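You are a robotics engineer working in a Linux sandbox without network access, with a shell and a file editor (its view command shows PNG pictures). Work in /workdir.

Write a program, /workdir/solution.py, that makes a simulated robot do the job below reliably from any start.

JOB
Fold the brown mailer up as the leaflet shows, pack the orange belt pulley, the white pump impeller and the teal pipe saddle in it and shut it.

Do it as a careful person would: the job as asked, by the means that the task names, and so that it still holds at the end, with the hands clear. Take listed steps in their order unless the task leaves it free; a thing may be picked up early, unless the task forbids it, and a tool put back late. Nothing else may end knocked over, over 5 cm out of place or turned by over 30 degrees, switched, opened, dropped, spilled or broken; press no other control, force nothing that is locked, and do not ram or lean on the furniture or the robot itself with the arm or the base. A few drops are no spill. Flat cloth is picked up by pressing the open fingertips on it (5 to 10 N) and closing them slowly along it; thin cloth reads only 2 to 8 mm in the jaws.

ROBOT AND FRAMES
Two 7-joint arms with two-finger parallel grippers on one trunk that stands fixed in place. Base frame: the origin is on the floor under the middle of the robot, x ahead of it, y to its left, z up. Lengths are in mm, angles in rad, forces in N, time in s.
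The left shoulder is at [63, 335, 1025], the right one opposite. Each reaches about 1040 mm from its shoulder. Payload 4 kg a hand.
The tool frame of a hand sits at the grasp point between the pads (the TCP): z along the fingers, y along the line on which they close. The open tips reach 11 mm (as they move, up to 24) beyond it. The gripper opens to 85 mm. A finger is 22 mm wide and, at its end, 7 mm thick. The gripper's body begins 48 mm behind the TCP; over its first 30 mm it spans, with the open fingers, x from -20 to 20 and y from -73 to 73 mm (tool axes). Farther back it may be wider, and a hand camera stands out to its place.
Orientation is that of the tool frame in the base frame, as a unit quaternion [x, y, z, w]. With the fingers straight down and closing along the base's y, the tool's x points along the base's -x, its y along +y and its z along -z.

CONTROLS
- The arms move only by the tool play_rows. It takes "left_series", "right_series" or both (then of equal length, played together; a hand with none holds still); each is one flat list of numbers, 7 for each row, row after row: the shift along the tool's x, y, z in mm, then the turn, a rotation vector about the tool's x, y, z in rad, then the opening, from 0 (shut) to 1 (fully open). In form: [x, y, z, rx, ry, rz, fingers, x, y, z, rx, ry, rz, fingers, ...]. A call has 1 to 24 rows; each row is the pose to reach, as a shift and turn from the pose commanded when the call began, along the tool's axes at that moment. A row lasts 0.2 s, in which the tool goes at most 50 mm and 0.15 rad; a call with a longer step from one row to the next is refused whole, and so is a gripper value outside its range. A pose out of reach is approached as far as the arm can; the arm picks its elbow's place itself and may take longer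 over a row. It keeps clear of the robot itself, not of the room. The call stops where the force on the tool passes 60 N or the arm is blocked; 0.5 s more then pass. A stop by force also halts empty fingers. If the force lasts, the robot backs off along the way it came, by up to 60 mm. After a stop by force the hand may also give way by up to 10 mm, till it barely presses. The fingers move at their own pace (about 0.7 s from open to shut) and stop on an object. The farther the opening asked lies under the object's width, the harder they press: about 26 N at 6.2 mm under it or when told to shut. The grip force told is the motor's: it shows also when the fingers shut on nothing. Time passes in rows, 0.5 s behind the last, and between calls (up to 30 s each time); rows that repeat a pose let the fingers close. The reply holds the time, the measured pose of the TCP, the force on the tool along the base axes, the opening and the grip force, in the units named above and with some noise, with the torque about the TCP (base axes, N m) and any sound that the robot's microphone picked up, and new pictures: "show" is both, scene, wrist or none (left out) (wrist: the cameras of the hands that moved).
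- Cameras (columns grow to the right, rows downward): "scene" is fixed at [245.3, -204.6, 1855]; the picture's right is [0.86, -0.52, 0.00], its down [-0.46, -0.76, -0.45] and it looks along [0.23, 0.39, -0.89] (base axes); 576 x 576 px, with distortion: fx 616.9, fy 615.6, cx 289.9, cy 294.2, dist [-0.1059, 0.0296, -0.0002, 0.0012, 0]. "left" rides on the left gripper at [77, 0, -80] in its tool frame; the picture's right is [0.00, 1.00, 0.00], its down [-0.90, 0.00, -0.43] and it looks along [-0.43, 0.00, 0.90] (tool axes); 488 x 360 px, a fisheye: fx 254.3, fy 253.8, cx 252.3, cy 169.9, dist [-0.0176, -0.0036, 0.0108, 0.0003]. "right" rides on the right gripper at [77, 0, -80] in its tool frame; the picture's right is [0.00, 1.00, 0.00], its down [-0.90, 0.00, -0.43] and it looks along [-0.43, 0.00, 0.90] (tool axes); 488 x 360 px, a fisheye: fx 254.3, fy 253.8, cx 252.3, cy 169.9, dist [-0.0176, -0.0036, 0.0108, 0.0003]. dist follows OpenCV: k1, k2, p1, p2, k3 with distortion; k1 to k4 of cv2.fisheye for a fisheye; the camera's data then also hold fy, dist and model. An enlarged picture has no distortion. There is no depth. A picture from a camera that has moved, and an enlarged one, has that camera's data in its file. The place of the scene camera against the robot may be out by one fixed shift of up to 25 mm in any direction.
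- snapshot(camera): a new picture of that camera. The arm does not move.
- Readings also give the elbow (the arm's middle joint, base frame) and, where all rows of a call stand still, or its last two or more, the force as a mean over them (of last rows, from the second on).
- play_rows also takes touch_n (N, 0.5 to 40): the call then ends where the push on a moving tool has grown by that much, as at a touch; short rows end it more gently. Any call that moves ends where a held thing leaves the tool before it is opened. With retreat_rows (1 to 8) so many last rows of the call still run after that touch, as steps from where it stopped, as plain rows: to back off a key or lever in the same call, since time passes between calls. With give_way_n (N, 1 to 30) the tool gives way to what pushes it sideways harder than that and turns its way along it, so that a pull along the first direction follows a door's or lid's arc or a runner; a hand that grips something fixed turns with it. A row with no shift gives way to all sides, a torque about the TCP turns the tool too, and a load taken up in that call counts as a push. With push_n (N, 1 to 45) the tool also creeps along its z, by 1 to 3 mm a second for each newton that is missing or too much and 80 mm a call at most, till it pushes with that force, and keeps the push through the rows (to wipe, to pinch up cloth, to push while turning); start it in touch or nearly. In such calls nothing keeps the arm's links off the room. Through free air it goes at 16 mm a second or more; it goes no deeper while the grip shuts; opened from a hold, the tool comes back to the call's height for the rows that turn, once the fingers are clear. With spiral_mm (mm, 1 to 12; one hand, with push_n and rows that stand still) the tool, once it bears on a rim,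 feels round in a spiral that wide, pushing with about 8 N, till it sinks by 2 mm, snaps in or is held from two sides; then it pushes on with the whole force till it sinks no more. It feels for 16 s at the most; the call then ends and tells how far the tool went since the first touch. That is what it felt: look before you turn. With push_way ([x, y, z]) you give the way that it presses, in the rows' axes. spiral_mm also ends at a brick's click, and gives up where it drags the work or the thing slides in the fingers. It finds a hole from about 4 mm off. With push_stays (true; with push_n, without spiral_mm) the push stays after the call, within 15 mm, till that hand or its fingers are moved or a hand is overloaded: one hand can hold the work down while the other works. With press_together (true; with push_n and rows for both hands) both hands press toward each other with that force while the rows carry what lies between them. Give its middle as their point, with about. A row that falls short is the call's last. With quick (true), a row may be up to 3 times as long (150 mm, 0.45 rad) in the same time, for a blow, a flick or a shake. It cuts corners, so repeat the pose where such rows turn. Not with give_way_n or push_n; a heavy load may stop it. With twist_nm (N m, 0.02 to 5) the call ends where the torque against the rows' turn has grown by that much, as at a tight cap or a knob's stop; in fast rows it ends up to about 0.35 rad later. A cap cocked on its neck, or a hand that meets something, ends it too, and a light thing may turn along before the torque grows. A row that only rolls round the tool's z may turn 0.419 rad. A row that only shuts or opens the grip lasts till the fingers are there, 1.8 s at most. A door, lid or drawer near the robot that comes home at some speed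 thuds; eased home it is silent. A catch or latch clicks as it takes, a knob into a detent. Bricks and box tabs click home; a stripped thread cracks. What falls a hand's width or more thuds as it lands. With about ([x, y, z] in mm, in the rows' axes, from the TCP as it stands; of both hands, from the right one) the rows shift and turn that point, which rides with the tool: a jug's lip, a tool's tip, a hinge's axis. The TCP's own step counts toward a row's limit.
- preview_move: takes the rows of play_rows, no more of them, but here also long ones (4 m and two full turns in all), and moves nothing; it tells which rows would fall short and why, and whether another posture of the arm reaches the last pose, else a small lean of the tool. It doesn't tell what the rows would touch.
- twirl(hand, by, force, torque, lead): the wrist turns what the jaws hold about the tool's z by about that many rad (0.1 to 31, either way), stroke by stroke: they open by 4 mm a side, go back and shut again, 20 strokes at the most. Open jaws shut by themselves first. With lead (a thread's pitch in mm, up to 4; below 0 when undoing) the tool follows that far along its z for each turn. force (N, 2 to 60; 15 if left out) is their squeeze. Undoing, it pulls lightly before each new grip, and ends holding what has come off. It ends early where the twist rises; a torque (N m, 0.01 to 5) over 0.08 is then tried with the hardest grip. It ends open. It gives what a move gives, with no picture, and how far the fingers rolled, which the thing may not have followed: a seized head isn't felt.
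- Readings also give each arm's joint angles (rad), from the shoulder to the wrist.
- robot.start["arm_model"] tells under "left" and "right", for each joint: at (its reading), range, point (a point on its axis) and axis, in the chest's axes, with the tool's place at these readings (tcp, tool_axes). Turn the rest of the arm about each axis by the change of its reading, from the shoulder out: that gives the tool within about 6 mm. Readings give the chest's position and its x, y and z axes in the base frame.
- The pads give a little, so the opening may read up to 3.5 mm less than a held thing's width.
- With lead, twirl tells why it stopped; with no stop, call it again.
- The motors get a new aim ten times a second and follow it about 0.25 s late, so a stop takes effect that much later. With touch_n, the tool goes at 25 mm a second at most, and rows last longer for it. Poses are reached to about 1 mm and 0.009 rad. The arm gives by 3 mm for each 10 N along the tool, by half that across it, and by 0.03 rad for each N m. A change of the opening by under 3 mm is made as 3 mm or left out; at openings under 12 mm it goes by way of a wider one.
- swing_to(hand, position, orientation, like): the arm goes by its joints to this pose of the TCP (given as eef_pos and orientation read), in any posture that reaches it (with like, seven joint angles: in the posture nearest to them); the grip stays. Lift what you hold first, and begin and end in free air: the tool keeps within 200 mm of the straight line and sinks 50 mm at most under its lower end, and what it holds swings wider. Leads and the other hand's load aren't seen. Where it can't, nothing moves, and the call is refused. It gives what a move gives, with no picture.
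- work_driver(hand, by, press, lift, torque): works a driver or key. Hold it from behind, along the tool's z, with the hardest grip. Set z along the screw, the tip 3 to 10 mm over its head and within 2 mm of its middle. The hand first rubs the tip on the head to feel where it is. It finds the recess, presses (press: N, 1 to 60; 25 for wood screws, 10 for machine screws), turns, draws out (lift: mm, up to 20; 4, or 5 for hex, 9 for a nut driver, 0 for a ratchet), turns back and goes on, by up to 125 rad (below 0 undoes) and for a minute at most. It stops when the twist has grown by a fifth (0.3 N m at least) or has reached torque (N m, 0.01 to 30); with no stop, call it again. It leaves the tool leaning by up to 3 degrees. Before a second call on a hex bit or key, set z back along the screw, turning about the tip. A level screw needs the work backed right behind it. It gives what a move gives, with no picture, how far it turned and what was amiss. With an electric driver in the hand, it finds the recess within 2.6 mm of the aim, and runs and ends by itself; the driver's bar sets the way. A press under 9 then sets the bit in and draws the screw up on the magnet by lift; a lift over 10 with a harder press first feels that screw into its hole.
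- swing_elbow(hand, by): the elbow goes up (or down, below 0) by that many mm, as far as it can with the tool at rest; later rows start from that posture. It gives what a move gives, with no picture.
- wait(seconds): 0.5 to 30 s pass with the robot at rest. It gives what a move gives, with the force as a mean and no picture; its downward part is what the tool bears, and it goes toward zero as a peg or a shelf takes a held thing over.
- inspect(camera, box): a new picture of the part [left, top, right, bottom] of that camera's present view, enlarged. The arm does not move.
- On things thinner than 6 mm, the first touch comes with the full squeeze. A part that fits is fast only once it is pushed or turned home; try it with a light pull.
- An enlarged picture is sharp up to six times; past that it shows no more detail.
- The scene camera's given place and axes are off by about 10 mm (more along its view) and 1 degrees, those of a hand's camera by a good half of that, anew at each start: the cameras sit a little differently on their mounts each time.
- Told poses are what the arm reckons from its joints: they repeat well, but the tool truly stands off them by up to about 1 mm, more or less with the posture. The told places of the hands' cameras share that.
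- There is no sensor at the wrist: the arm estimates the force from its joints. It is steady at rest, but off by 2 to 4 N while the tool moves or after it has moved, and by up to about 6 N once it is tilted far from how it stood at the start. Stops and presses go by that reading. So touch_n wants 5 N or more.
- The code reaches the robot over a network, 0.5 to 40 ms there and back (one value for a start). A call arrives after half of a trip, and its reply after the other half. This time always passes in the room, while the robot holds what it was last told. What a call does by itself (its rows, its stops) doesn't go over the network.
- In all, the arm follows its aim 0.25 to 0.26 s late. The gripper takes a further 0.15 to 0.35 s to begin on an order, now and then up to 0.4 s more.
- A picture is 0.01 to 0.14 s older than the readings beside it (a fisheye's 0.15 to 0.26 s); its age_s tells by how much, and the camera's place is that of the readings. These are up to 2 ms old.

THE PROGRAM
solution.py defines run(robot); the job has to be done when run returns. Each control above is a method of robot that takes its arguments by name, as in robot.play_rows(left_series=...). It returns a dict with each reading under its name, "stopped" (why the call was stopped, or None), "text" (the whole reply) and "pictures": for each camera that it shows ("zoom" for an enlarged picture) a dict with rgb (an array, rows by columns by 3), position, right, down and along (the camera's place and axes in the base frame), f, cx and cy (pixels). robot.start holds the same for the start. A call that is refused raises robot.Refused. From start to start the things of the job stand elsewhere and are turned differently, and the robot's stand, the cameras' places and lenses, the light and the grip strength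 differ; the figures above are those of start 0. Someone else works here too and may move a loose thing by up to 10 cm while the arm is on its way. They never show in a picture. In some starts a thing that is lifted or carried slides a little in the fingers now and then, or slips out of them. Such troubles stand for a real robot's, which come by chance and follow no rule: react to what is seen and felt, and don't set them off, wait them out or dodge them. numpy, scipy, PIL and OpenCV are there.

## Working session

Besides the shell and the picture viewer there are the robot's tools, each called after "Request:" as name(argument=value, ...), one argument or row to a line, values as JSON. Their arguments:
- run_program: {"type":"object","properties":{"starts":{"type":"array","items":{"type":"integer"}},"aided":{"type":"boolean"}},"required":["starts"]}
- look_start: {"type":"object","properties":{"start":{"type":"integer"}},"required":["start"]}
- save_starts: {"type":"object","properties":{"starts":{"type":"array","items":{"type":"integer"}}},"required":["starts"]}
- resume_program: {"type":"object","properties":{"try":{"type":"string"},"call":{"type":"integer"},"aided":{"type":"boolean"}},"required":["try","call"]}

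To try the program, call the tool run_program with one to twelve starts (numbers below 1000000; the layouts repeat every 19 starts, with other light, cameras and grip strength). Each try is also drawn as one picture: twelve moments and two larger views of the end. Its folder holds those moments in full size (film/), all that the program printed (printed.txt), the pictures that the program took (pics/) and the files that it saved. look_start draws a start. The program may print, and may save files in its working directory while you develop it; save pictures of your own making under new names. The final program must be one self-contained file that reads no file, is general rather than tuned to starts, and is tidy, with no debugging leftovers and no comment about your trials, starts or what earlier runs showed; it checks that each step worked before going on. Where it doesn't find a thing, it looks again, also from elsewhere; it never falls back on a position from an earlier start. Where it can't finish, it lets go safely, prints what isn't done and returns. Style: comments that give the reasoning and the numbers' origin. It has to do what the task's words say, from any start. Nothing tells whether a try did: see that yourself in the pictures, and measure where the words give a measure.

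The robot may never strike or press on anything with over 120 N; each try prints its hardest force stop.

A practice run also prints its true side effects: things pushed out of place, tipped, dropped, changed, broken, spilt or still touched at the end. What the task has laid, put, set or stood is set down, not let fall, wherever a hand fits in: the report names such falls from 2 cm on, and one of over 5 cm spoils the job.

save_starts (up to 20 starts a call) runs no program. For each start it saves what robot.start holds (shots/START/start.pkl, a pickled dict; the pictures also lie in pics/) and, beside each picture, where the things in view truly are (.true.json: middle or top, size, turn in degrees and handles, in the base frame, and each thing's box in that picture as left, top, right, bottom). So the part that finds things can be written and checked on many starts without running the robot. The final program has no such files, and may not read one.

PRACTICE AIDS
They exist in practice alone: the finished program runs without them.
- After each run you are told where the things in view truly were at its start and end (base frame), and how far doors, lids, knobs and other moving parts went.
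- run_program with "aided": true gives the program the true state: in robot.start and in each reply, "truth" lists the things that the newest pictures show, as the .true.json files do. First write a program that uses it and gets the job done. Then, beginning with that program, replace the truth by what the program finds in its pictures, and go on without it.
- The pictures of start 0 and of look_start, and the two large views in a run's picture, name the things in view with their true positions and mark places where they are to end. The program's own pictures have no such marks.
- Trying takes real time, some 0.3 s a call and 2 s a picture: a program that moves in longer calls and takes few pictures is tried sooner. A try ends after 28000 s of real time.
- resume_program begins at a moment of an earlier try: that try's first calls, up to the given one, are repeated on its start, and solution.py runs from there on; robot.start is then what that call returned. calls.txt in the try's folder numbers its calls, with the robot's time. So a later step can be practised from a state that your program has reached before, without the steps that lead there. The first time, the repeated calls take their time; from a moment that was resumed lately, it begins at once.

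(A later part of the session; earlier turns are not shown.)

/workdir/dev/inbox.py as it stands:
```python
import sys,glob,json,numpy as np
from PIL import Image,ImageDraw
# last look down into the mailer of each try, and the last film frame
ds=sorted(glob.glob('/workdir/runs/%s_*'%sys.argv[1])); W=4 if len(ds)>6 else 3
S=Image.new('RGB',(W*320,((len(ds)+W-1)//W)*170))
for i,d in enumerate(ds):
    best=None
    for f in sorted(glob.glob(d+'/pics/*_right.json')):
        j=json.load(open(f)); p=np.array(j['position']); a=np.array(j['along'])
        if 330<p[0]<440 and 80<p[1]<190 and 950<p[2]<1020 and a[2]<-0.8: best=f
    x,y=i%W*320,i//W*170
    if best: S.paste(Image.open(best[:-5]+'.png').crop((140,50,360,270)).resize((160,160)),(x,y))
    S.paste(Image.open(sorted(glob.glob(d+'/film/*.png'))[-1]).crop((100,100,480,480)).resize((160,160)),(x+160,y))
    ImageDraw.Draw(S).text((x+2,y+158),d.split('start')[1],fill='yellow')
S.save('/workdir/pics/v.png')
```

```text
truly, parts that move: brown mailer back wall turns from 90 (shut) to 0 (open) degrees: -0 at the start, -0 to 151.8 on the way, 91.1 at the end; brown mailer right back ear turns from 90 (shut) to 0 (open) degrees: 0 at the start, -41.3 to 157.8 on the way, 89.5 at the end; brown mailer right outer wall turns from 90 (shut) to 0 (open) degrees: -0 at the start, -0 to 90.4 on the way, 89.6 at the end; brown mailer front wall turns from 90 (shut) to 0 (open) degrees: 0 at the start, -17.5 to 90 on the way, 89.3 at the end; brown mailer left back ear turns from 90 (shut) to 0 (open) degrees: 0 at the start, -41.3 to 154.2 on the way, 89.4 at the end; brown mailer left outer wall turns from 90 (shut) to 0 (open) degrees: -0 at the start, -0.2 to 90.3 on the way, 89.6 at the end; brown mailer lid turns from 90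 (shut) to 0 (open) degrees: -0 at the start, -27 to 91.5 on the way, 91.4 at the end; brown mailer right front ear turns from 90 (shut) to 0 (open) degrees: -0 at the start, -0 to 154.2 on the way, 89.4 at the end
The mailer is folded, packed and shut.

start 958596: the program ran to its end; ended at 834 s after 383 calls; force stops 0; side effects: none; picture: runs/092_start958596/film.png
truly, at the start (base frame, mm): brown mailer middle [390.0, 113.0, 741.0], turned -48.0 degrees; orange belt pulley middle [398.0, -281.0, 752.0], turned 48.0 degrees; brown mailer inside top [393.0, 116.0, 743.0], turned -48.0 degrees; white pump impeller middle [346.0, -234.0, 752.0], turned 48.0 degrees; teal pipe saddle middle [295.0, -187.0, 752.0], turned 48.0 degrees; brown mailer back wall middle [453.0, 171.0, 741.0], turned to -0.0 degrees (shut 90.0, open 0.0); brown mailer right back ear middle [525.0, 90.0, 741.0], turned to 0.0 degrees (shut 90.0, open 0.0); brown mailer right outer wall middle [472.0, 22.0, 741.0], turned to -0.0 degrees (shut 90.0, open 0.0); brown mailer lid middle [515.0, 227.0, 741.0], turned to -0.0 degrees (shut 90.0, open 0.0); brown mailer left back ear middle [380.0, 249.0, 741.0], turned to 0.0 degrees (shut 90.0, open 0.0); brown mailer front wall middle [327.0, 55.0, 741.0], turned to 0.0 degrees (shut 90.0, open 0.0); brown mailer right lid wing middle [584.0, 151.0, 741.0], turned to 0.0 degrees (shut 90.0, open 0.0); brown mailer right wall top middle [498.0, -5.0, 741.0], turned to -0.0 degrees (shut 90.0, open 0.0); brown mailer left outer wall middle [308.0, 203.0, 741.0], turned to -0.0 degrees (shut 90.0, open 0.0); brown mailer right front ear middle [400.0, -23.0, 741.0], turned to -0.0 degrees (shut 90.0, open 0.0);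 brown mailer left lid wing middle [446.0, 302.0, 741.0], turned to 0.0 degrees (shut 90.0, open 0.0)
truly, at the end (base frame, mm): brown mailer middle [483.0, 121.0, 741.0], turned -91.0 degrees; orange belt pulley middle [498.0, 80.0, 751.0], turned 101.0 degrees; brown mailer inside top [487.0, 121.0, 743.0], turned -91.0 degrees; teal pipe saddle middle [459.0, 121.0, 751.0], turned 90.0 degrees; blue cloth middle [614.0, 565.0, 763.0], its own corners [[537.0, 589.0, 741.0], [544.0, 476.0, 747.0], [691.0, 599.0, 741.0], [598.0, 627.0, 758.0]], 21% lying open; grey order tray middle [346.0, -234.0, 744.0], turned 48.0 degrees; brown mailer left wall top middle [484.0, 206.0, 809.0], turned to 92.9 degrees (shut 90.0, open 0.0); brown mailer right wall top middle [481.0, 36.0, 809.0], turned to 91.0 degrees (shut 90.0, open 0.0); brown mailer left outer wall middle [484.0, 209.0, 776.0], turned to 89.6 degrees (shut 90.0, open 0.0); brown mailer right outer wall middle [481.0, 32.0, 776.0], turned to 89.6 degrees (shut 90.0, open 0.0); brown mailer left lid wing middle [486.0, 198.0, 783.0], turned to 89.1 degrees (shut 90.0, open 0.0); brown mailer right lid wing middle [483.0, 43.0, 783.0], turned to 89.1 degrees (shut 90.0, open 0.0); brown mailer right front ear middle [452.0, 36.0, 774.0], turned to 89.4 degrees (shut 90.0, open 0.0); brown mailer right inner wall middle [481.0, 39.0, 776.0], turned to 88.4 degrees (shut 90.0, open 0.0)
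truly, parts that move: brown mailer back wall turns from 90 (shut) to 0 (open) degrees: -0 at the start, -0 to 153.2 on the way, 91.1 at the end; brown mailer right back ear turns from 90 (shut) to 0 (open) degrees: 0 at the start, -46.6 to 156.1 on the way, 89.4 at the end; brown mailer right outer wall turns from 90 (shut) to 0 (open) degrees: -0 at the start, -0.1 to 90.4 on the way, 89.6 at the end; brown mailer lid turns from 90 (shut) to 0 (open) degrees: -0 at the start, -29.3 to 91.1 on the way, 91 at the end; brown mailer left back ear turns from 90 (shut) to 0 (open) degrees: 0 at the start, -46.6 to 156.7 on the way, 89.5 at the end; brown mailer front wall turns from 90 (shut) to 0 (open) degrees: 0 at the start, -16.5 to 90.9 on the way, 89.3 at the end; brown mailer right lid wing turns from 90 (shut) to 0 (open) degrees: 0 at the start, -11.2 to 151.2 on the way, 89.1 at the end; brown mailer right wall top turns from 90 (shut) to 0 (open) degrees: -0 at the start, -0 to 96.3 on the way, 91 at the end
The mailer is folded, packed and shut.

start 335265: the program ran to its end; ended at 886 s after 413 calls; force stops 0; side effects: none; picture: runs/092_start335265/film.png
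truly, at the start (base frame, mm): brown mailer middle [385.0, 143.0, 741.0], turned -36.0 degrees; orange belt pulley middle [521.0, -115.0, 752.0], turned -172.0 degrees; brown mailer inside top [388.0, 147.0, 743.0], turned -36.0 degrees; white pump impeller middle [530.0, -185.0, 752.0], turned -172.0 degrees; teal pipe saddle middle [539.0, -254.0, 752.0], turned -172.0 degrees; grey order tray middle [530.0, -185.0, 744.0], turned -172.0 degrees; brown mailer back wall middle [436.0, 212.0, 741.0], turned to -0.0 degrees (shut 90.0, open 0.0); brown mailer right back ear middle [522.0, 147.0, 741.0], turned to 0.0 degrees (shut 90.0, open 0.0); brown mailer right lid wing middle [568.0, 218.0, 741.0], turned to 0.0 degrees (shut 90.0, open 0.0); brown mailer lid middle [486.0, 280.0, 741.0], turned to -0.0 degrees (shut 90.0, open 0.0); brown mailer tuck flap middle [534.0, 344.0, 741.0], turned to -0.0 degrees (shut 90.0, open 0.0); brown mailer right outer wall middle [484.0, 70.0, 741.0], turned to -0.0 degrees (shut 90.0, open 0.0); brown mailer right wall top middle [514.0, 48.0, 741.0], turned to -0.0 degrees (shut 90.0, open 0.0); brown mailer left lid wing middle [404.0, 340.0, 741.0], turned to 0.0 degrees (shut 90.0, open 0.0); brown mailer left back ear middle [349.0, 275.0, 741.0], turned to 0.0 degrees (shut 90.0, open 0.0); brown mailer right inner wall middle [543.0, 27.0, 741.0], turned to -0.0 degrees (shut 90.0, open 0.0)
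truly, at the end (base frame, mm): brown mailer middle [481.0, 122.0, 741.0], turned -91.0 degrees; orange belt pulley middle [497.0, 81.0, 751.0], turned -144.0 degrees; brown mailer inside top [485.0, 122.0, 743.0], turned -91.0 degrees; teal pipe saddle middle [467.0, 121.0, 751.0], turned -90.0 degrees; grey order tray middle [530.0, -185.0, 744.0], turned -172.0 degrees; blue cloth middle [619.0, 566.0, 762.0], its own corners [[537.0, 589.0, 741.0], [544.0, 477.0, 747.0], [692.0, 601.0, 741.0], [604.0, 629.0, 766.0]], 24% lying open; brown mailer right wall top middle [479.0, 36.0, 809.0], turned to 91.5 degrees (shut 90.0, open 0.0); brown mailer left wall top middle [483.0, 207.0, 809.0], turned to 93.0 degrees (shut 90.0, open 0.0); brown mailer right outer wall middle [479.0, 33.0, 776.0], turned to 89.6 degrees (shut 90.0, open 0.0); brown mailer right lid wing middle [482.0, 44.0, 782.0], turned to 89.1 degrees (shut 90.0, open 0.0); brown mailer right front ear middle [450.0, 37.0, 774.0], turned to 89.4 degrees (shut 90.0, open 0.0); brown mailer left outer wall middle [483.0, 210.0, 776.0], turned to 89.6 degrees (shut 90.0, open 0.0); brown mailer right inner wall middle [480.0, 40.0, 776.0], turned to 87.8 degrees (shut 90.0, open 0.0); brown mailer left lid wing middle [484.0, 199.0, 782.0], turned to 89.9 degrees (shut 90.0, open 0.0); brown mailer left inner wall middle [483.0, 203.0, 776.0], turned to 86.4 degrees (shut 90.0, open 0.0); brown mailer lid middle [481.0, 122.0, 807.0], turned to 91.4 degrees (shut 90.0, open 0.0)
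truly, parts that move: brown mailer back wall turns from 90 (shut) to 0 (open) degrees: -0 at the start, -0 to 153.4 on the way, 91.1 at the end; brown mailer right back ear turns from 90 (shut) to 0 (open) degrees: 0 at the start, -47.3 to 156.1 on the way, 89.5 at the end; brown mailer right lid wing turns from 90 (shut) to 0 (open) degrees: 0 at the start, -11.7 to 152.7 on the way, 89.1 at the end; brown mailer lid turns from 90 (shut) to 0 (open) degrees: -0 at the start, -29.7 to 91.5 on the way, 91.4 at the end; brown mailer tuck flap turns from 90 (shut) to 0 (open) degrees: -0 at the start, -1.6 to 125.2 on the way, 88.3 at the end; brown mailer right outer wall turns from 90 (shut) to 0 (open) degrees: -0 at the start, -0.1 to 90.4 on the way, 89.6 at the end; brown mailer right wall top turns from 90 (shut) to 0 (open) degrees: -0 at the start, -0 to 97.5 on the way, 91.5 at the end; brown mailer left lid wing turns from 90 (shut) to 0 (open) degrees: 0 at the start, 0 to 154 on the way, 89.9 at the end
teal pipe saddle: the teal pipe saddle is not in the jaws
The mailer is folded, packed and shut.

start 55358: the program ran to its end; ended at 845 s after 395 calls; force stops 0; side effects: none; picture: runs/092_start55358/film.png
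truly, at the start (base frame, mm): brown mailer middle [450.0, 6.0, 741.0], turned -118.0 degrees; orange belt pulley middle [615.0, -310.0, 752.0], turned 89.0 degrees; brown mailer inside top [453.0, 4.0, 743.0], turned -118.0 degrees; white pump impeller middle [545.0, -309.0, 752.0], turned 89.0 degrees; teal pipe saddle middle [475.0, -307.0, 752.0], turned 89.0 degrees; brown mailer front wall middle [374.0, 46.0, 741.0], turned to 0.0 degrees (shut 90.0, open 0.0); brown mailer right front ear middle [325.0, -50.0, 741.0], turned to -0.0 degrees (shut 90.0, open 0.0); brown mailer right outer wall middle [392.0, -102.0, 741.0], turned to -0.0 degrees (shut 90.0, open 0.0); brown mailer left front ear middle [426.0, 141.0, 741.0], turned to -0.0 degrees (shut 90.0, open 0.0); brown mailer right wall top middle [375.0, -135.0, 741.0], turned to -0.0 degrees (shut 90.0, open 0.0); brown mailer back wall middle [525.0, -34.0, 741.0], turned to -0.0 degrees (shut 90.0, open 0.0); brown mailer left outer wall middle [507.0, 114.0, 741.0], turned to -0.0 degrees (shut 90.0, open 0.0); brown mailer right back ear middle [474.0, -128.0, 741.0], turned to 0.0 degrees (shut 90.0, open 0.0); brown mailer right inner wall middle [358.0, -167.0, 741.0], turned to -0.0 degrees (shut 90.0, open 0.0); grey order tray middle [545.0, -309.0, 744.0], turned 89.0 degrees; brown mailer left wall top middle [524.0, 147.0, 741.0], turned to -0.0 degrees (shut 90.0, open 0.0)
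truly, at the end (base frame, mm): brown mailer middle [486.0, 116.0, 741.0], turned -90.0 degrees; orange belt pulley middle [500.0, 74.0, 751.0], turned 145.0 degrees; brown mailer inside top [490.0, 116.0, 743.0], turned -90.0 degrees; teal pipe saddle middle [468.0, 116.0, 751.0], turned -91.0 degrees; grey order tray middle [545.0, -309.0, 744.0], turned 89.0 degrees; blue cloth middle [664.0, 515.0, 763.0], its own corners [[587.0, 539.0, 741.0], [594.0, 426.0, 747.0], [741.0, 549.0, 741.0], [648.0, 577.0, 758.0]], 21% lying open; brown mailer right wall top middle [486.0, 31.0, 809.0], turned to 90.4 degrees (shut 90.0, open 0.0); brown mailer left wall top middle [486.0, 201.0, 809.0], turned to 93.3 degrees (shut 90.0, open 0.0); brown mailer right outer wall middle [486.0, 28.0, 776.0], turned to 89.6 degrees (shut 90.0, open 0.0); brown mailer left outer wall middle [486.0, 205.0, 776.0], turned to 89.6 degrees (shut 90.0, open 0.0); brown mailer right lid wing middle [487.0, 39.0, 784.0], turned to 89.1 degrees (shut 90.0, open 0.0); brown mailer right inner wall middle [486.0, 35.0, 776.0], turned to 89.0 degrees (shut 90.0, open 0.0); brown mailer left lid wing middle [488.0, 193.0, 784.0], turned to 89.2 degrees (shut 90.0, open 0.0); brown mailer left inner wall middle [486.0, 198.0, 776.0], turned to 86.1 degrees (shut 90.0, open 0.0)
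truly, parts that move: brown mailer front wall turns from 90 (shut) to 0 (open) degrees: 0 at the start, -17.1 to 90.9 on the way, 89.2 at the end; brown mailer right front ear turns from 90 (shut) to 0 (open) degrees: -0 at the start, -0 to 158.5 on the way, 89.4 at the end; brown mailer right outer wall turns from 90 (shut) to 0 (open) degrees: -0 at the start, -0.1 to 90.4 on the way, 89.6 at the end; brown mailer left front ear turns from 90 (shut) to 0 (open) degrees: -0 at the start, -0 to 158.4 on the way, 89.4 at the end; brown mailer right wall top turns from 90 (shut) to 0 (open) degrees: -0 at the start, -0 to 95.9 on the way, 90.4 at the end; brown mailer back wall turns from 90 (shut) to 0 (open) degrees: -0 at the start, -0 to 153.7 on the way, 91.1 at the end; brown mailer left outer wall turns from 90 (shut) to 0 (open) degrees: -0 at the start, -0 to 90.3 on the way, 89.6 at the end; brown mailer right back ear turns from 90 (shut) to 0 (open) degrees: 0 at the start, -48.5 to 155.2 on the way, 89.4 at the end
The mailer is folded, packed and shut.

start 10064: the program ran to its end; ended at 825 s after 387 calls; force stops 0; side effects: none; picture: runs/092_start10064/film.png
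truly, at the start (base frame, mm): brown mailer middle [502.0, 78.0, 741.0], turned -108.0 degrees; orange belt pulley middle [444.0, -357.0, 752.0], turned -32.0 degrees; brown mailer inside top [506.0, 76.0, 743.0], turned -108.0 degrees; white pump impeller middle [481.0, -298.0, 752.0], turned -32.0 degrees; teal pipe saddle middle [518.0, -239.0, 752.0], turned -32.0 degrees; brown mailer back wall middle [583.0, 52.0, 741.0], turned to -0.0 degrees (shut 90.0, open 0.0); grey order tray middle [481.0, -298.0, 744.0], turned -32.0 degrees; brown mailer left back ear middle [614.0, 155.0, 741.0], turned to 0.0 degrees (shut 90.0, open 0.0); brown mailer left outer wall middle [539.0, 194.0, 741.0], turned to -0.0 degrees (shut 90.0, open 0.0); brown mailer front wall middle [421.0, 103.0, 741.0], turned to 0.0 degrees (shut 90.0, open 0.0); brown mailer right back ear middle [550.0, -50.0, 741.0], turned to 0.0 degrees (shut 90.0, open 0.0); brown mailer left wall top middle [550.0, 230.0, 741.0], turned to -0.0 degrees (shut 90.0, open 0.0); brown mailer left front ear middle [454.0, 206.0, 741.0], turned to -0.0 degrees (shut 90.0, open 0.0); brown mailer lid middle [663.0, 27.0, 741.0], turned to -0.0 degrees (shut 90.0, open 0.0); brown mailer right outer wall middle [465.0, -39.0, 741.0], turned to -0.0 degrees (shut 90.0, open 0.0); brown mailer left lid wing middle [694.0, 124.0, 741.0], turned to 0.0 degrees (shut 90.0, open 0.0)
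truly, at the end (base frame, mm): brown mailer middle [485.0, 119.0, 741.0], turned -90.0 degrees; orange belt pulley middle [500.0, 79.0, 751.0], turned 24.0 degrees; brown mailer inside top [489.0, 119.0, 743.0], turned -90.0 degrees; teal pipe saddle middle [460.0, 120.0, 751.0], turned 89.0 degrees; grey order tray middle [481.0, -298.0, 744.0], turned -32.0 degrees; blue cloth middle [714.0, 515.0, 763.0], its own corners [[637.0, 539.0, 741.0], [644.0, 426.0, 747.0], [791.0, 549.0, 741.0], [698.0, 577.0, 758.0]], 21% lying open; brown mailer right wall top middle [485.0, 34.0, 810.0], turned to 89.0 degrees (shut 90.0, open 0.0); brown mailer left wall top middle [486.0, 204.0, 809.0], turned to 92.7 degrees (shut 90.0, open 0.0); brown mailer right outer wall middle [485.0, 30.0, 776.0], turned to 89.6 degrees (shut 90.0, open 0.0); brown mailer left outer wall middle [486.0, 207.0, 776.0], turned to 89.6 degrees (shut 90.0, open 0.0); brown mailer right front ear middle [456.0, 34.0, 774.0], turned to 89.4 degrees (shut 90.0, open 0.0); brown mailer right lid wing middle [487.0, 41.0, 782.0], turned to 89.2 degrees (shut 90.0, open 0.0); brown mailer left lid wing middle [488.0, 196.0, 782.0], turned to 89.8 degrees (shut 90.0, open 0.0); brown mailer right inner wall middle [485.0, 37.0, 776.0], turned to 90.4 degrees (shut 90.0, open 0.0); brown mailer left inner wall middle [486.0, 200.0, 776.0], turned to 86.7 degrees (shut 90.0, open 0.0)
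truly, parts that move: brown mailer back wall turns from 90 (shut) to 0 (open) degrees: -0 at the start, -0.2 to 153.2 on the way, 91.1 at the end; brown mailer left back ear turns from 90 (shut) to 0 (open) degrees: 0 at the start, -46.7 to 153.2 on the way, 89.5 at the end; brown mailer left outer wall turns from 90 (shut) to 0 (open) degrees: -0 at the start, -0 to 90.4 on the way, 89.6 at the end; brown mailer front wall turns from 90 (shut) to 0 (open) degrees: 0 at the start, -16.2 to 90.7 on the way, 89.3 at the end; brown mailer right back ear turns from 90 (shut) to 0 (open) degrees: 0 at the start, -46.7 to 155.9 on the way, 89.4 at the end; brown mailer left wall top turns from 90 (shut) to 0 (open) degrees: -0 at the start, -0 to 98.7 on the way, 92.7 at the end; brown mailer left front ear turns from 90 (shut) to 0 (open) degrees: -0 at the start, -0 to 157.1 on the way, 89.4 at the end; brown mailer lid turns from 90 (shut) to 0 (open) degrees: -0 at the start, -29.1 to 91.5 on the way, 91.4 at the end
The mailer is folded, packed and shut.

start 190777: the program ran to its end; ended at 849 s after 384 calls; force stops 0; side effects: none; picture: runs/092_start190777/film.png
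truly, at the start (base frame, mm): brown mailer middle [423.0, 126.0, 741.0], turned -130.0 degrees; orange belt pulley middle [446.0, -186.0, 752.0], turned -90.0 degrees; brown mailer inside top [426.0, 124.0, 743.0], turned -130.0 degrees; white pump impeller middle [516.0, -186.0, 752.0], turned -90.0 degrees; teal pipe saddle middle [585.0, -185.0, 752.0], turned -90.0 degrees; grey order tray middle [516.0, -186.0, 744.0], turned -90.0 degrees; brown mailer left outer wall middle [501.0, 220.0, 741.0], turned to -0.0 degrees (shut 90.0, open 0.0); brown mailer right lid wing middle [487.0, -60.0, 741.0], turned to 0.0 degrees (shut 90.0, open 0.0); brown mailer left wall top middle [525.0, 249.0, 741.0], turned to -0.0 degrees (shut 90.0, open 0.0); brown mailer left back ear middle [556.0, 155.0, 741.0], turned to 0.0 degrees (shut 90.0, open 0.0); brown mailer left inner wall middle [548.0, 277.0, 741.0], turned to -0.0 degrees (shut 90.0, open 0.0); brown mailer left front ear middle [427.0, 263.0, 741.0], turned to -0.0 degrees (shut 90.0, open 0.0); brown mailer back wall middle [489.0, 71.0, 741.0], turned to -0.0 degrees (shut 90.0, open 0.0); brown mailer front wall middle [357.0, 181.0, 741.0], turned to 0.0 degrees (shut 90.0, open 0.0); brown mailer tuck flap middle [615.0, -34.0, 741.0], turned to -0.0 degrees (shut 90.0, open 0.0); brown mailer left lid wing middle [618.0, 96.0, 741.0], turned to 0.0 degrees (shut 90.0, open 0.0)
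truly, at the end (base frame, mm): brown mailer middle [481.0, 121.0, 741.0], turned -90.0 degrees; orange belt pulley middle [497.0, 83.0, 751.0], turned -62.0 degrees; brown mailer inside top [485.0, 121.0, 743.0], turned -90.0 degrees; teal pipe saddle middle [454.0, 121.0, 751.0], turned 89.0 degrees; grey order tray middle [516.0, -186.0, 744.0], turned -90.0 degrees; brown mailer right wall top middle [480.0, 35.0, 809.0], turned to 91.2 degrees (shut 90.0, open 0.0); brown mailer left wall top middle [481.0, 206.0, 809.0], turned to 92.9 degrees (shut 90.0, open 0.0); brown mailer right outer wall middle [480.0, 32.0, 776.0], turned to 89.6 degrees (shut 90.0, open 0.0); brown mailer left outer wall middle [481.0, 209.0, 776.0], turned to 89.6 degrees (shut 90.0, open 0.0); brown mailer right lid wing middle [482.0, 43.0, 782.0], turned to 89.1 degrees (shut 90.0, open 0.0); brown mailer right inner wall middle [480.0, 39.0, 776.0], turned to 88.2 degrees (shut 90.0, open 0.0); brown mailer left lid wing middle [483.0, 198.0, 782.0], turned to 89.1 degrees (shut 90.0, open 0.0); brown mailer left inner wall middle [481.0, 202.0, 776.0], turned to 86.5 degrees (shut 90.0, open 0.0)
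truly, parts that move: brown mailer left outer wall turns from 90 (shut) to 0 (open) degrees: -0 at the start, -0 to 90.4 on the way, 89.6 at the end; brown mailer right lid wing turns from 90 (shut) to 0 (open) degrees: 0 at the start, -10.2 to 152.3 on the way, 89.1 at the end; brown mailer left wall top turns from 90 (shut) to 0 (open) degrees: -0 at the start, -0 to 99.1 on the way, 92.9 at the end; brown mailer left back ear turns from 90 (shut) to 0 (open) degrees: 0 at the start, -41.9 to 157.8 on the way, 89.5 at the end; brown mailer left inner wall turns from 90 (shut) to 0 (open) degrees: -0 at the start, -0 to 109 on the way, 86.5 at the end; brown mailer left front ear turns from 90 (shut) to 0 (open) degrees: -0 at the start, -0 to 157.5 on the way, 89.4 at the end; brown mailer back wall turns from 90 (shut) to 0 (open) degrees: -0 at the start, -0 to 152 on the way, 91.1 at the end; brown mailer front wall turns from 90 (shut) to 0 (open) degrees: 0 at the start, -18.2 to 90.6 on the way, 89.3 at the end
The mailer is folded, packed and shut.

start 834822: the program ran to its end; ended at 481 s after 206 calls; force stops 0; side effects: none; picture: runs/092_start834822/film.png
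truly, at the start (base frame, mm): brown mailer middle [462.0, 342.0, 741.0], turned -118.0 degrees; orange belt pulley middle [661.0, -88.0, 752.0], turned 99.0 degrees; brown mailer inside top [466.0, 340.0, 743.0], turned -118.0 degrees; white pump impeller middle [592.0, -99.0, 752.0], turned 99.0 degrees; teal pipe saddle middle [524.0, -110.0, 752.0], turned 99.0 degrees; grey order tray middle [592.0, -99.0, 744.0], turned 99.0 degrees; brown mailer right back ear middle [487.0, 207.0, 741.0], turned to 0.0 degrees (shut 90.0, open 0.0); brown mailer back wall middle [538.0, 302.0, 741.0], turned to -0.0 degrees (shut 90.0, open 0.0); brown mailer right outer wall middle [406.0, 233.0, 741.0], turned to -0.0 degrees (shut 90.0, open 0.0); brown mailer right wall top middle [388.0, 200.0, 741.0], turned to -0.0 degrees (shut 90.0, open 0.0); brown mailer right front ear middle [338.0, 285.0, 741.0], turned to -0.0 degrees (shut 90.0, open 0.0); brown mailer front wall middle [387.0, 381.0, 741.0], turned to 0.0 degrees (shut 90.0, open 0.0); brown mailer right lid wing middle [565.0, 173.0, 741.0], turned to 0.0 degrees (shut 90.0, open 0.0); brown mailer lid middle [612.0, 263.0, 741.0], turned to -0.0 degrees (shut 90.0, open 0.0); brown mailer right inner wall middle [371.0, 168.0, 741.0], turned to -0.0 degrees (shut 90.0, open 0.0); brown mailer left back ear middle [586.0, 398.0, 741.0], turned to 0.0 degrees (shut 90.0, open 0.0)
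truly, at the end (base frame, mm): brown mailer middle [443.0, 211.0, 741.0], turned -89.0 degrees; orange belt pulley middle [661.0, -88.0, 752.0], turned 99.0 degrees; brown mailer inside top [447.0, 211.0, 743.0], turned -89.0 degrees; white pump impeller middle [592.0, -99.0, 752.0], turned 99.0 degrees; teal pipe saddle middle [524.0, -110.0, 752.0], turned 99.0 degrees; brown mailer right lid wing middle [508.0, 110.0, 858.0], turned to 0.1 degrees (shut 90.0, open 0.0); grey order tray middle [592.0, -99.0, 744.0], turned 99.0 degrees; brown mailer left lid wing middle [504.0, 314.0, 858.0], turned to 1.1 degrees (shut 90.0, open 0.0); brown mailer left inner wall middle [441.0, 320.0, 827.0], turned to 20.1 degrees (shut 90.0, open 0.0); brown mailer left wall top middle [441.0, 341.0, 798.0], turned to 56.2 degrees (shut 90.0, open 0.0); brown mailer right wall top middle [444.0, 126.0, 809.0], turned to 93.0 degrees (shut 90.0, open 0.0); brown mailer right outer wall middle [444.0, 122.0, 776.0], turned to 89.6 degrees (shut 90.0, open 0.0); brown mailer tuck flap middle [524.0, 212.0, 936.0], turned to -1.0 degrees (shut 90.0, open 0.0); brown mailer right inner wall middle [444.0, 130.0, 776.0], turned to 86.4 degrees (shut 90.0, open 0.0); brown mailer left outer wall middle [441.0, 321.0, 768.0], turned to 50.8 degrees (shut 90.0, open 0.0); blue cloth middle [714.0, 715.0, 763.0], its own corners [[637.0, 738.0, 741.0], [644.0, 626.0, 747.0], [791.0, 749.0, 741.0], [698.0, 776.0, 758.0]], 21% lying open
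truly, parts that move: brown mailer right back ear turns from 90 (shut) to 0 (open) degrees: 0 at the start, -48 to 157.3 on the way, 89.5 at the end; brown mailer back wall turns from 90 (shut) to 0 (open) degrees: -0 at the start, -0.6 to 153.5 on the way, 88.8 at the end; brown mailer right outer wall turns from 90 (shut) to 0 (open) degrees: -0 at the start, -0 to 90.3 on the way, 89.6 at the end; brown mailer right wall top turns from 90 (shut) to 0 (open) degrees: -0 at the start, -0 to 97.5 on the way, 93 at the end; brown mailer right front ear turns from 90 (shut) to 0 (open) degrees: -0 at the start, -0 to 157 on the way, 89.5 at the end; brown mailer front wall turns from 90 (shut) to 0 (open) degrees: 0 at the start, -16.4 to 90.1 on the way, 89.4 at the end; brown mailer right lid wing turns from 90 (shut) to 0 (open) degrees: 0 at the start, 0 to 0.2 on the way, 0.1 at the end; brown mailer lid turns from 90 (shut) to 0 (open) degrees: -0 at the start, -29.6 to 4.5 on the way, -11.3 at the end
Stopped: left hand out of reach, approached as far as the arm can: row 3 (row 3: joint 1, 3, 7 at its end (1 is at the shoulder); short by 3.0 mm and 0.07 rad). Not done: roll over and lock its sides; pack the orange belt pulley; pack the white pump impeller; pack the teal pipe saddle; fold its tuck and wings; shut it.

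start 739783: the program ran to its end; ended at 829 s after 385 calls; force stops 0; side effects: none; picture: runs/092_start739783/film.png
truly, at the start (base frame, mm): brown mailer middle [419.0, 193.0, 741.0], turned -153.0 degrees; orange belt pulley middle [502.0, -339.0, 752.0], turned -11.0 degrees; brown mailer inside top [421.0, 190.0, 743.0], turned -153.0 degrees; white pump impeller middle [516.0, -270.0, 752.0], turned -11.0 degrees; teal pipe saddle middle [530.0, -202.0, 752.0], turned -11.0 degrees; brown mailer left back ear middle [553.0, 167.0, 741.0], turned to 0.0 degrees (shut 90.0, open 0.0); brown mailer back wall middle [458.0, 117.0, 741.0], turned to -0.0 degrees (shut 90.0, open 0.0); brown mailer left lid wing middle [586.0, 88.0, 741.0], turned to 0.0 degrees (shut 90.0, open 0.0); brown mailer left outer wall middle [528.0, 249.0, 741.0], turned to -0.0 degrees (shut 90.0, open 0.0); brown mailer lid middle [495.0, 42.0, 741.0], turned to -0.0 degrees (shut 90.0, open 0.0); brown mailer left wall top middle [562.0, 265.0, 741.0], turned to -0.0 degrees (shut 90.0, open 0.0); brown mailer left inner wall middle [594.0, 282.0, 741.0], turned to -0.0 degrees (shut 90.0, open 0.0); brown mailer left front ear middle [477.0, 317.0, 741.0], turned to -0.0 degrees (shut 90.0, open 0.0); brown mailer right back ear middle [361.0, 70.0, 741.0], turned to 0.0 degrees (shut 90.0, open 0.0); brown mailer tuck flap middle [531.0, -30.0, 741.0], turned to -0.0 degrees (shut 90.0, open 0.0); brown mailer front wall middle [381.0, 269.0, 741.0], turned to 0.0 degrees (shut 90.0, open 0.0)
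truly, at the end (base frame, mm): brown mailer middle [483.0, 121.0, 741.0], turned -90.0 degrees; orange belt pulley middle [496.0, 79.0, 751.0], turned 43.0 degrees; brown mailer inside top [487.0, 121.0, 743.0], turned -90.0 degrees; teal pipe saddle middle [455.0, 122.0, 751.0], turned 90.0 degrees; grey order tray middle [516.0, -270.0, 744.0], turned -11.0 degrees; blue cloth middle [664.0, 565.0, 763.0], its own corners [[587.0, 588.0, 741.0], [594.0, 476.0, 747.0], [741.0, 599.0, 741.0], [648.0, 626.0, 758.0]], 21% lying open; brown mailer right wall top middle [483.0, 36.0, 809.0], turned to 90.7 degrees (shut 90.0, open 0.0); brown mailer left wall top middle [483.0, 207.0, 809.0], turned to 93.1 degrees (shut 90.0, open 0.0); brown mailer right outer wall middle [483.0, 33.0, 776.0], turned to 89.6 degrees (shut 90.0, open 0.0); brown mailer left outer wall middle [483.0, 210.0, 776.0], turned to 89.6 degrees (shut 90.0, open 0.0); brown mailer right lid wing middle [485.0, 44.0, 782.0], turned to 89.1 degrees (shut 90.0, open 0.0); brown mailer right inner wall middle [483.0, 40.0, 776.0], turned to 88.7 degrees (shut 90.0, open 0.0); brown mailer left lid wing middle [485.0, 199.0, 782.0], turned to 89.1 degrees (shut 90.0, open 0.0); brown mailer left inner wall middle [483.0, 203.0, 776.0], turned to 86.3 degrees (shut 90.0, open 0.0)
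truly, parts that move: brown mailer left back ear turns from 90 (shut) to 0 (open) degrees: 0 at the start, -49.6 to 154.9 on the way, 89.5 at the end; brown mailer back wall turns from 90 (shut) to 0 (open) degrees: -0 at the start, -0 to 154 on the way, 91.1 at the end; brown mailer left lid wing turns from 90 (shut) to 0 (open) degrees: 0 at the start, 0 to 151.1 on the way, 89.1 at the end; brown mailer left outer wall turns from 90 (shut) to 0 (open) degrees: -0 at the start, -0 to 90.3 on the way, 89.6 at the end; brown mailer lid turns from 90 (shut) to 0 (open) degrees: -0 at the start, -30.5 to 91.5 on the way, 91.4 at the end; brown mailer left wall top turns from 90 (shut) to 0 (open) degrees: -0 at the start, -0 to 98.6 on the way, 93.1 at the end; brown mailer left inner wall turns from 90 (shut) to 0 (open) degrees: -0 at the start, -0 to 109.4 on the way, 86.3 at the end; brown mailer left front ear turns from 90 (shut) to 0 (open) degrees: -0 at the start, -0 to 161.8 on the way, 89.6 at the end
The mailer is folded, packed and shut.
```

```bash
cd /workdir && md5sum solution.py && wc -l src/*.py
```

```text
a24ddccacc26fcb1e9c412f9d41963a2  solution.py
   53 src/a_base.py
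  123 src/b_mailer.py
  288 src/c_arms.py
  291 src/d_eyes.py
  155 src/f_job.py
  171 src/g_walls.py
  223 src/h_sides.py
  177 src/i_pack.py
  116 src/j_lid.py
   66 src/k_run.py
 1663 total
```

```bash
cd /workdir && python3 dev/inbox.py 092 && ls runs | tail -12
```

```text
090_start101
091_start101
092_start10064
092_start109826
092_start190777
092_start335265
092_start55358
092_start613454
092_start724010
092_start739783
092_start834822
092_start958596
```

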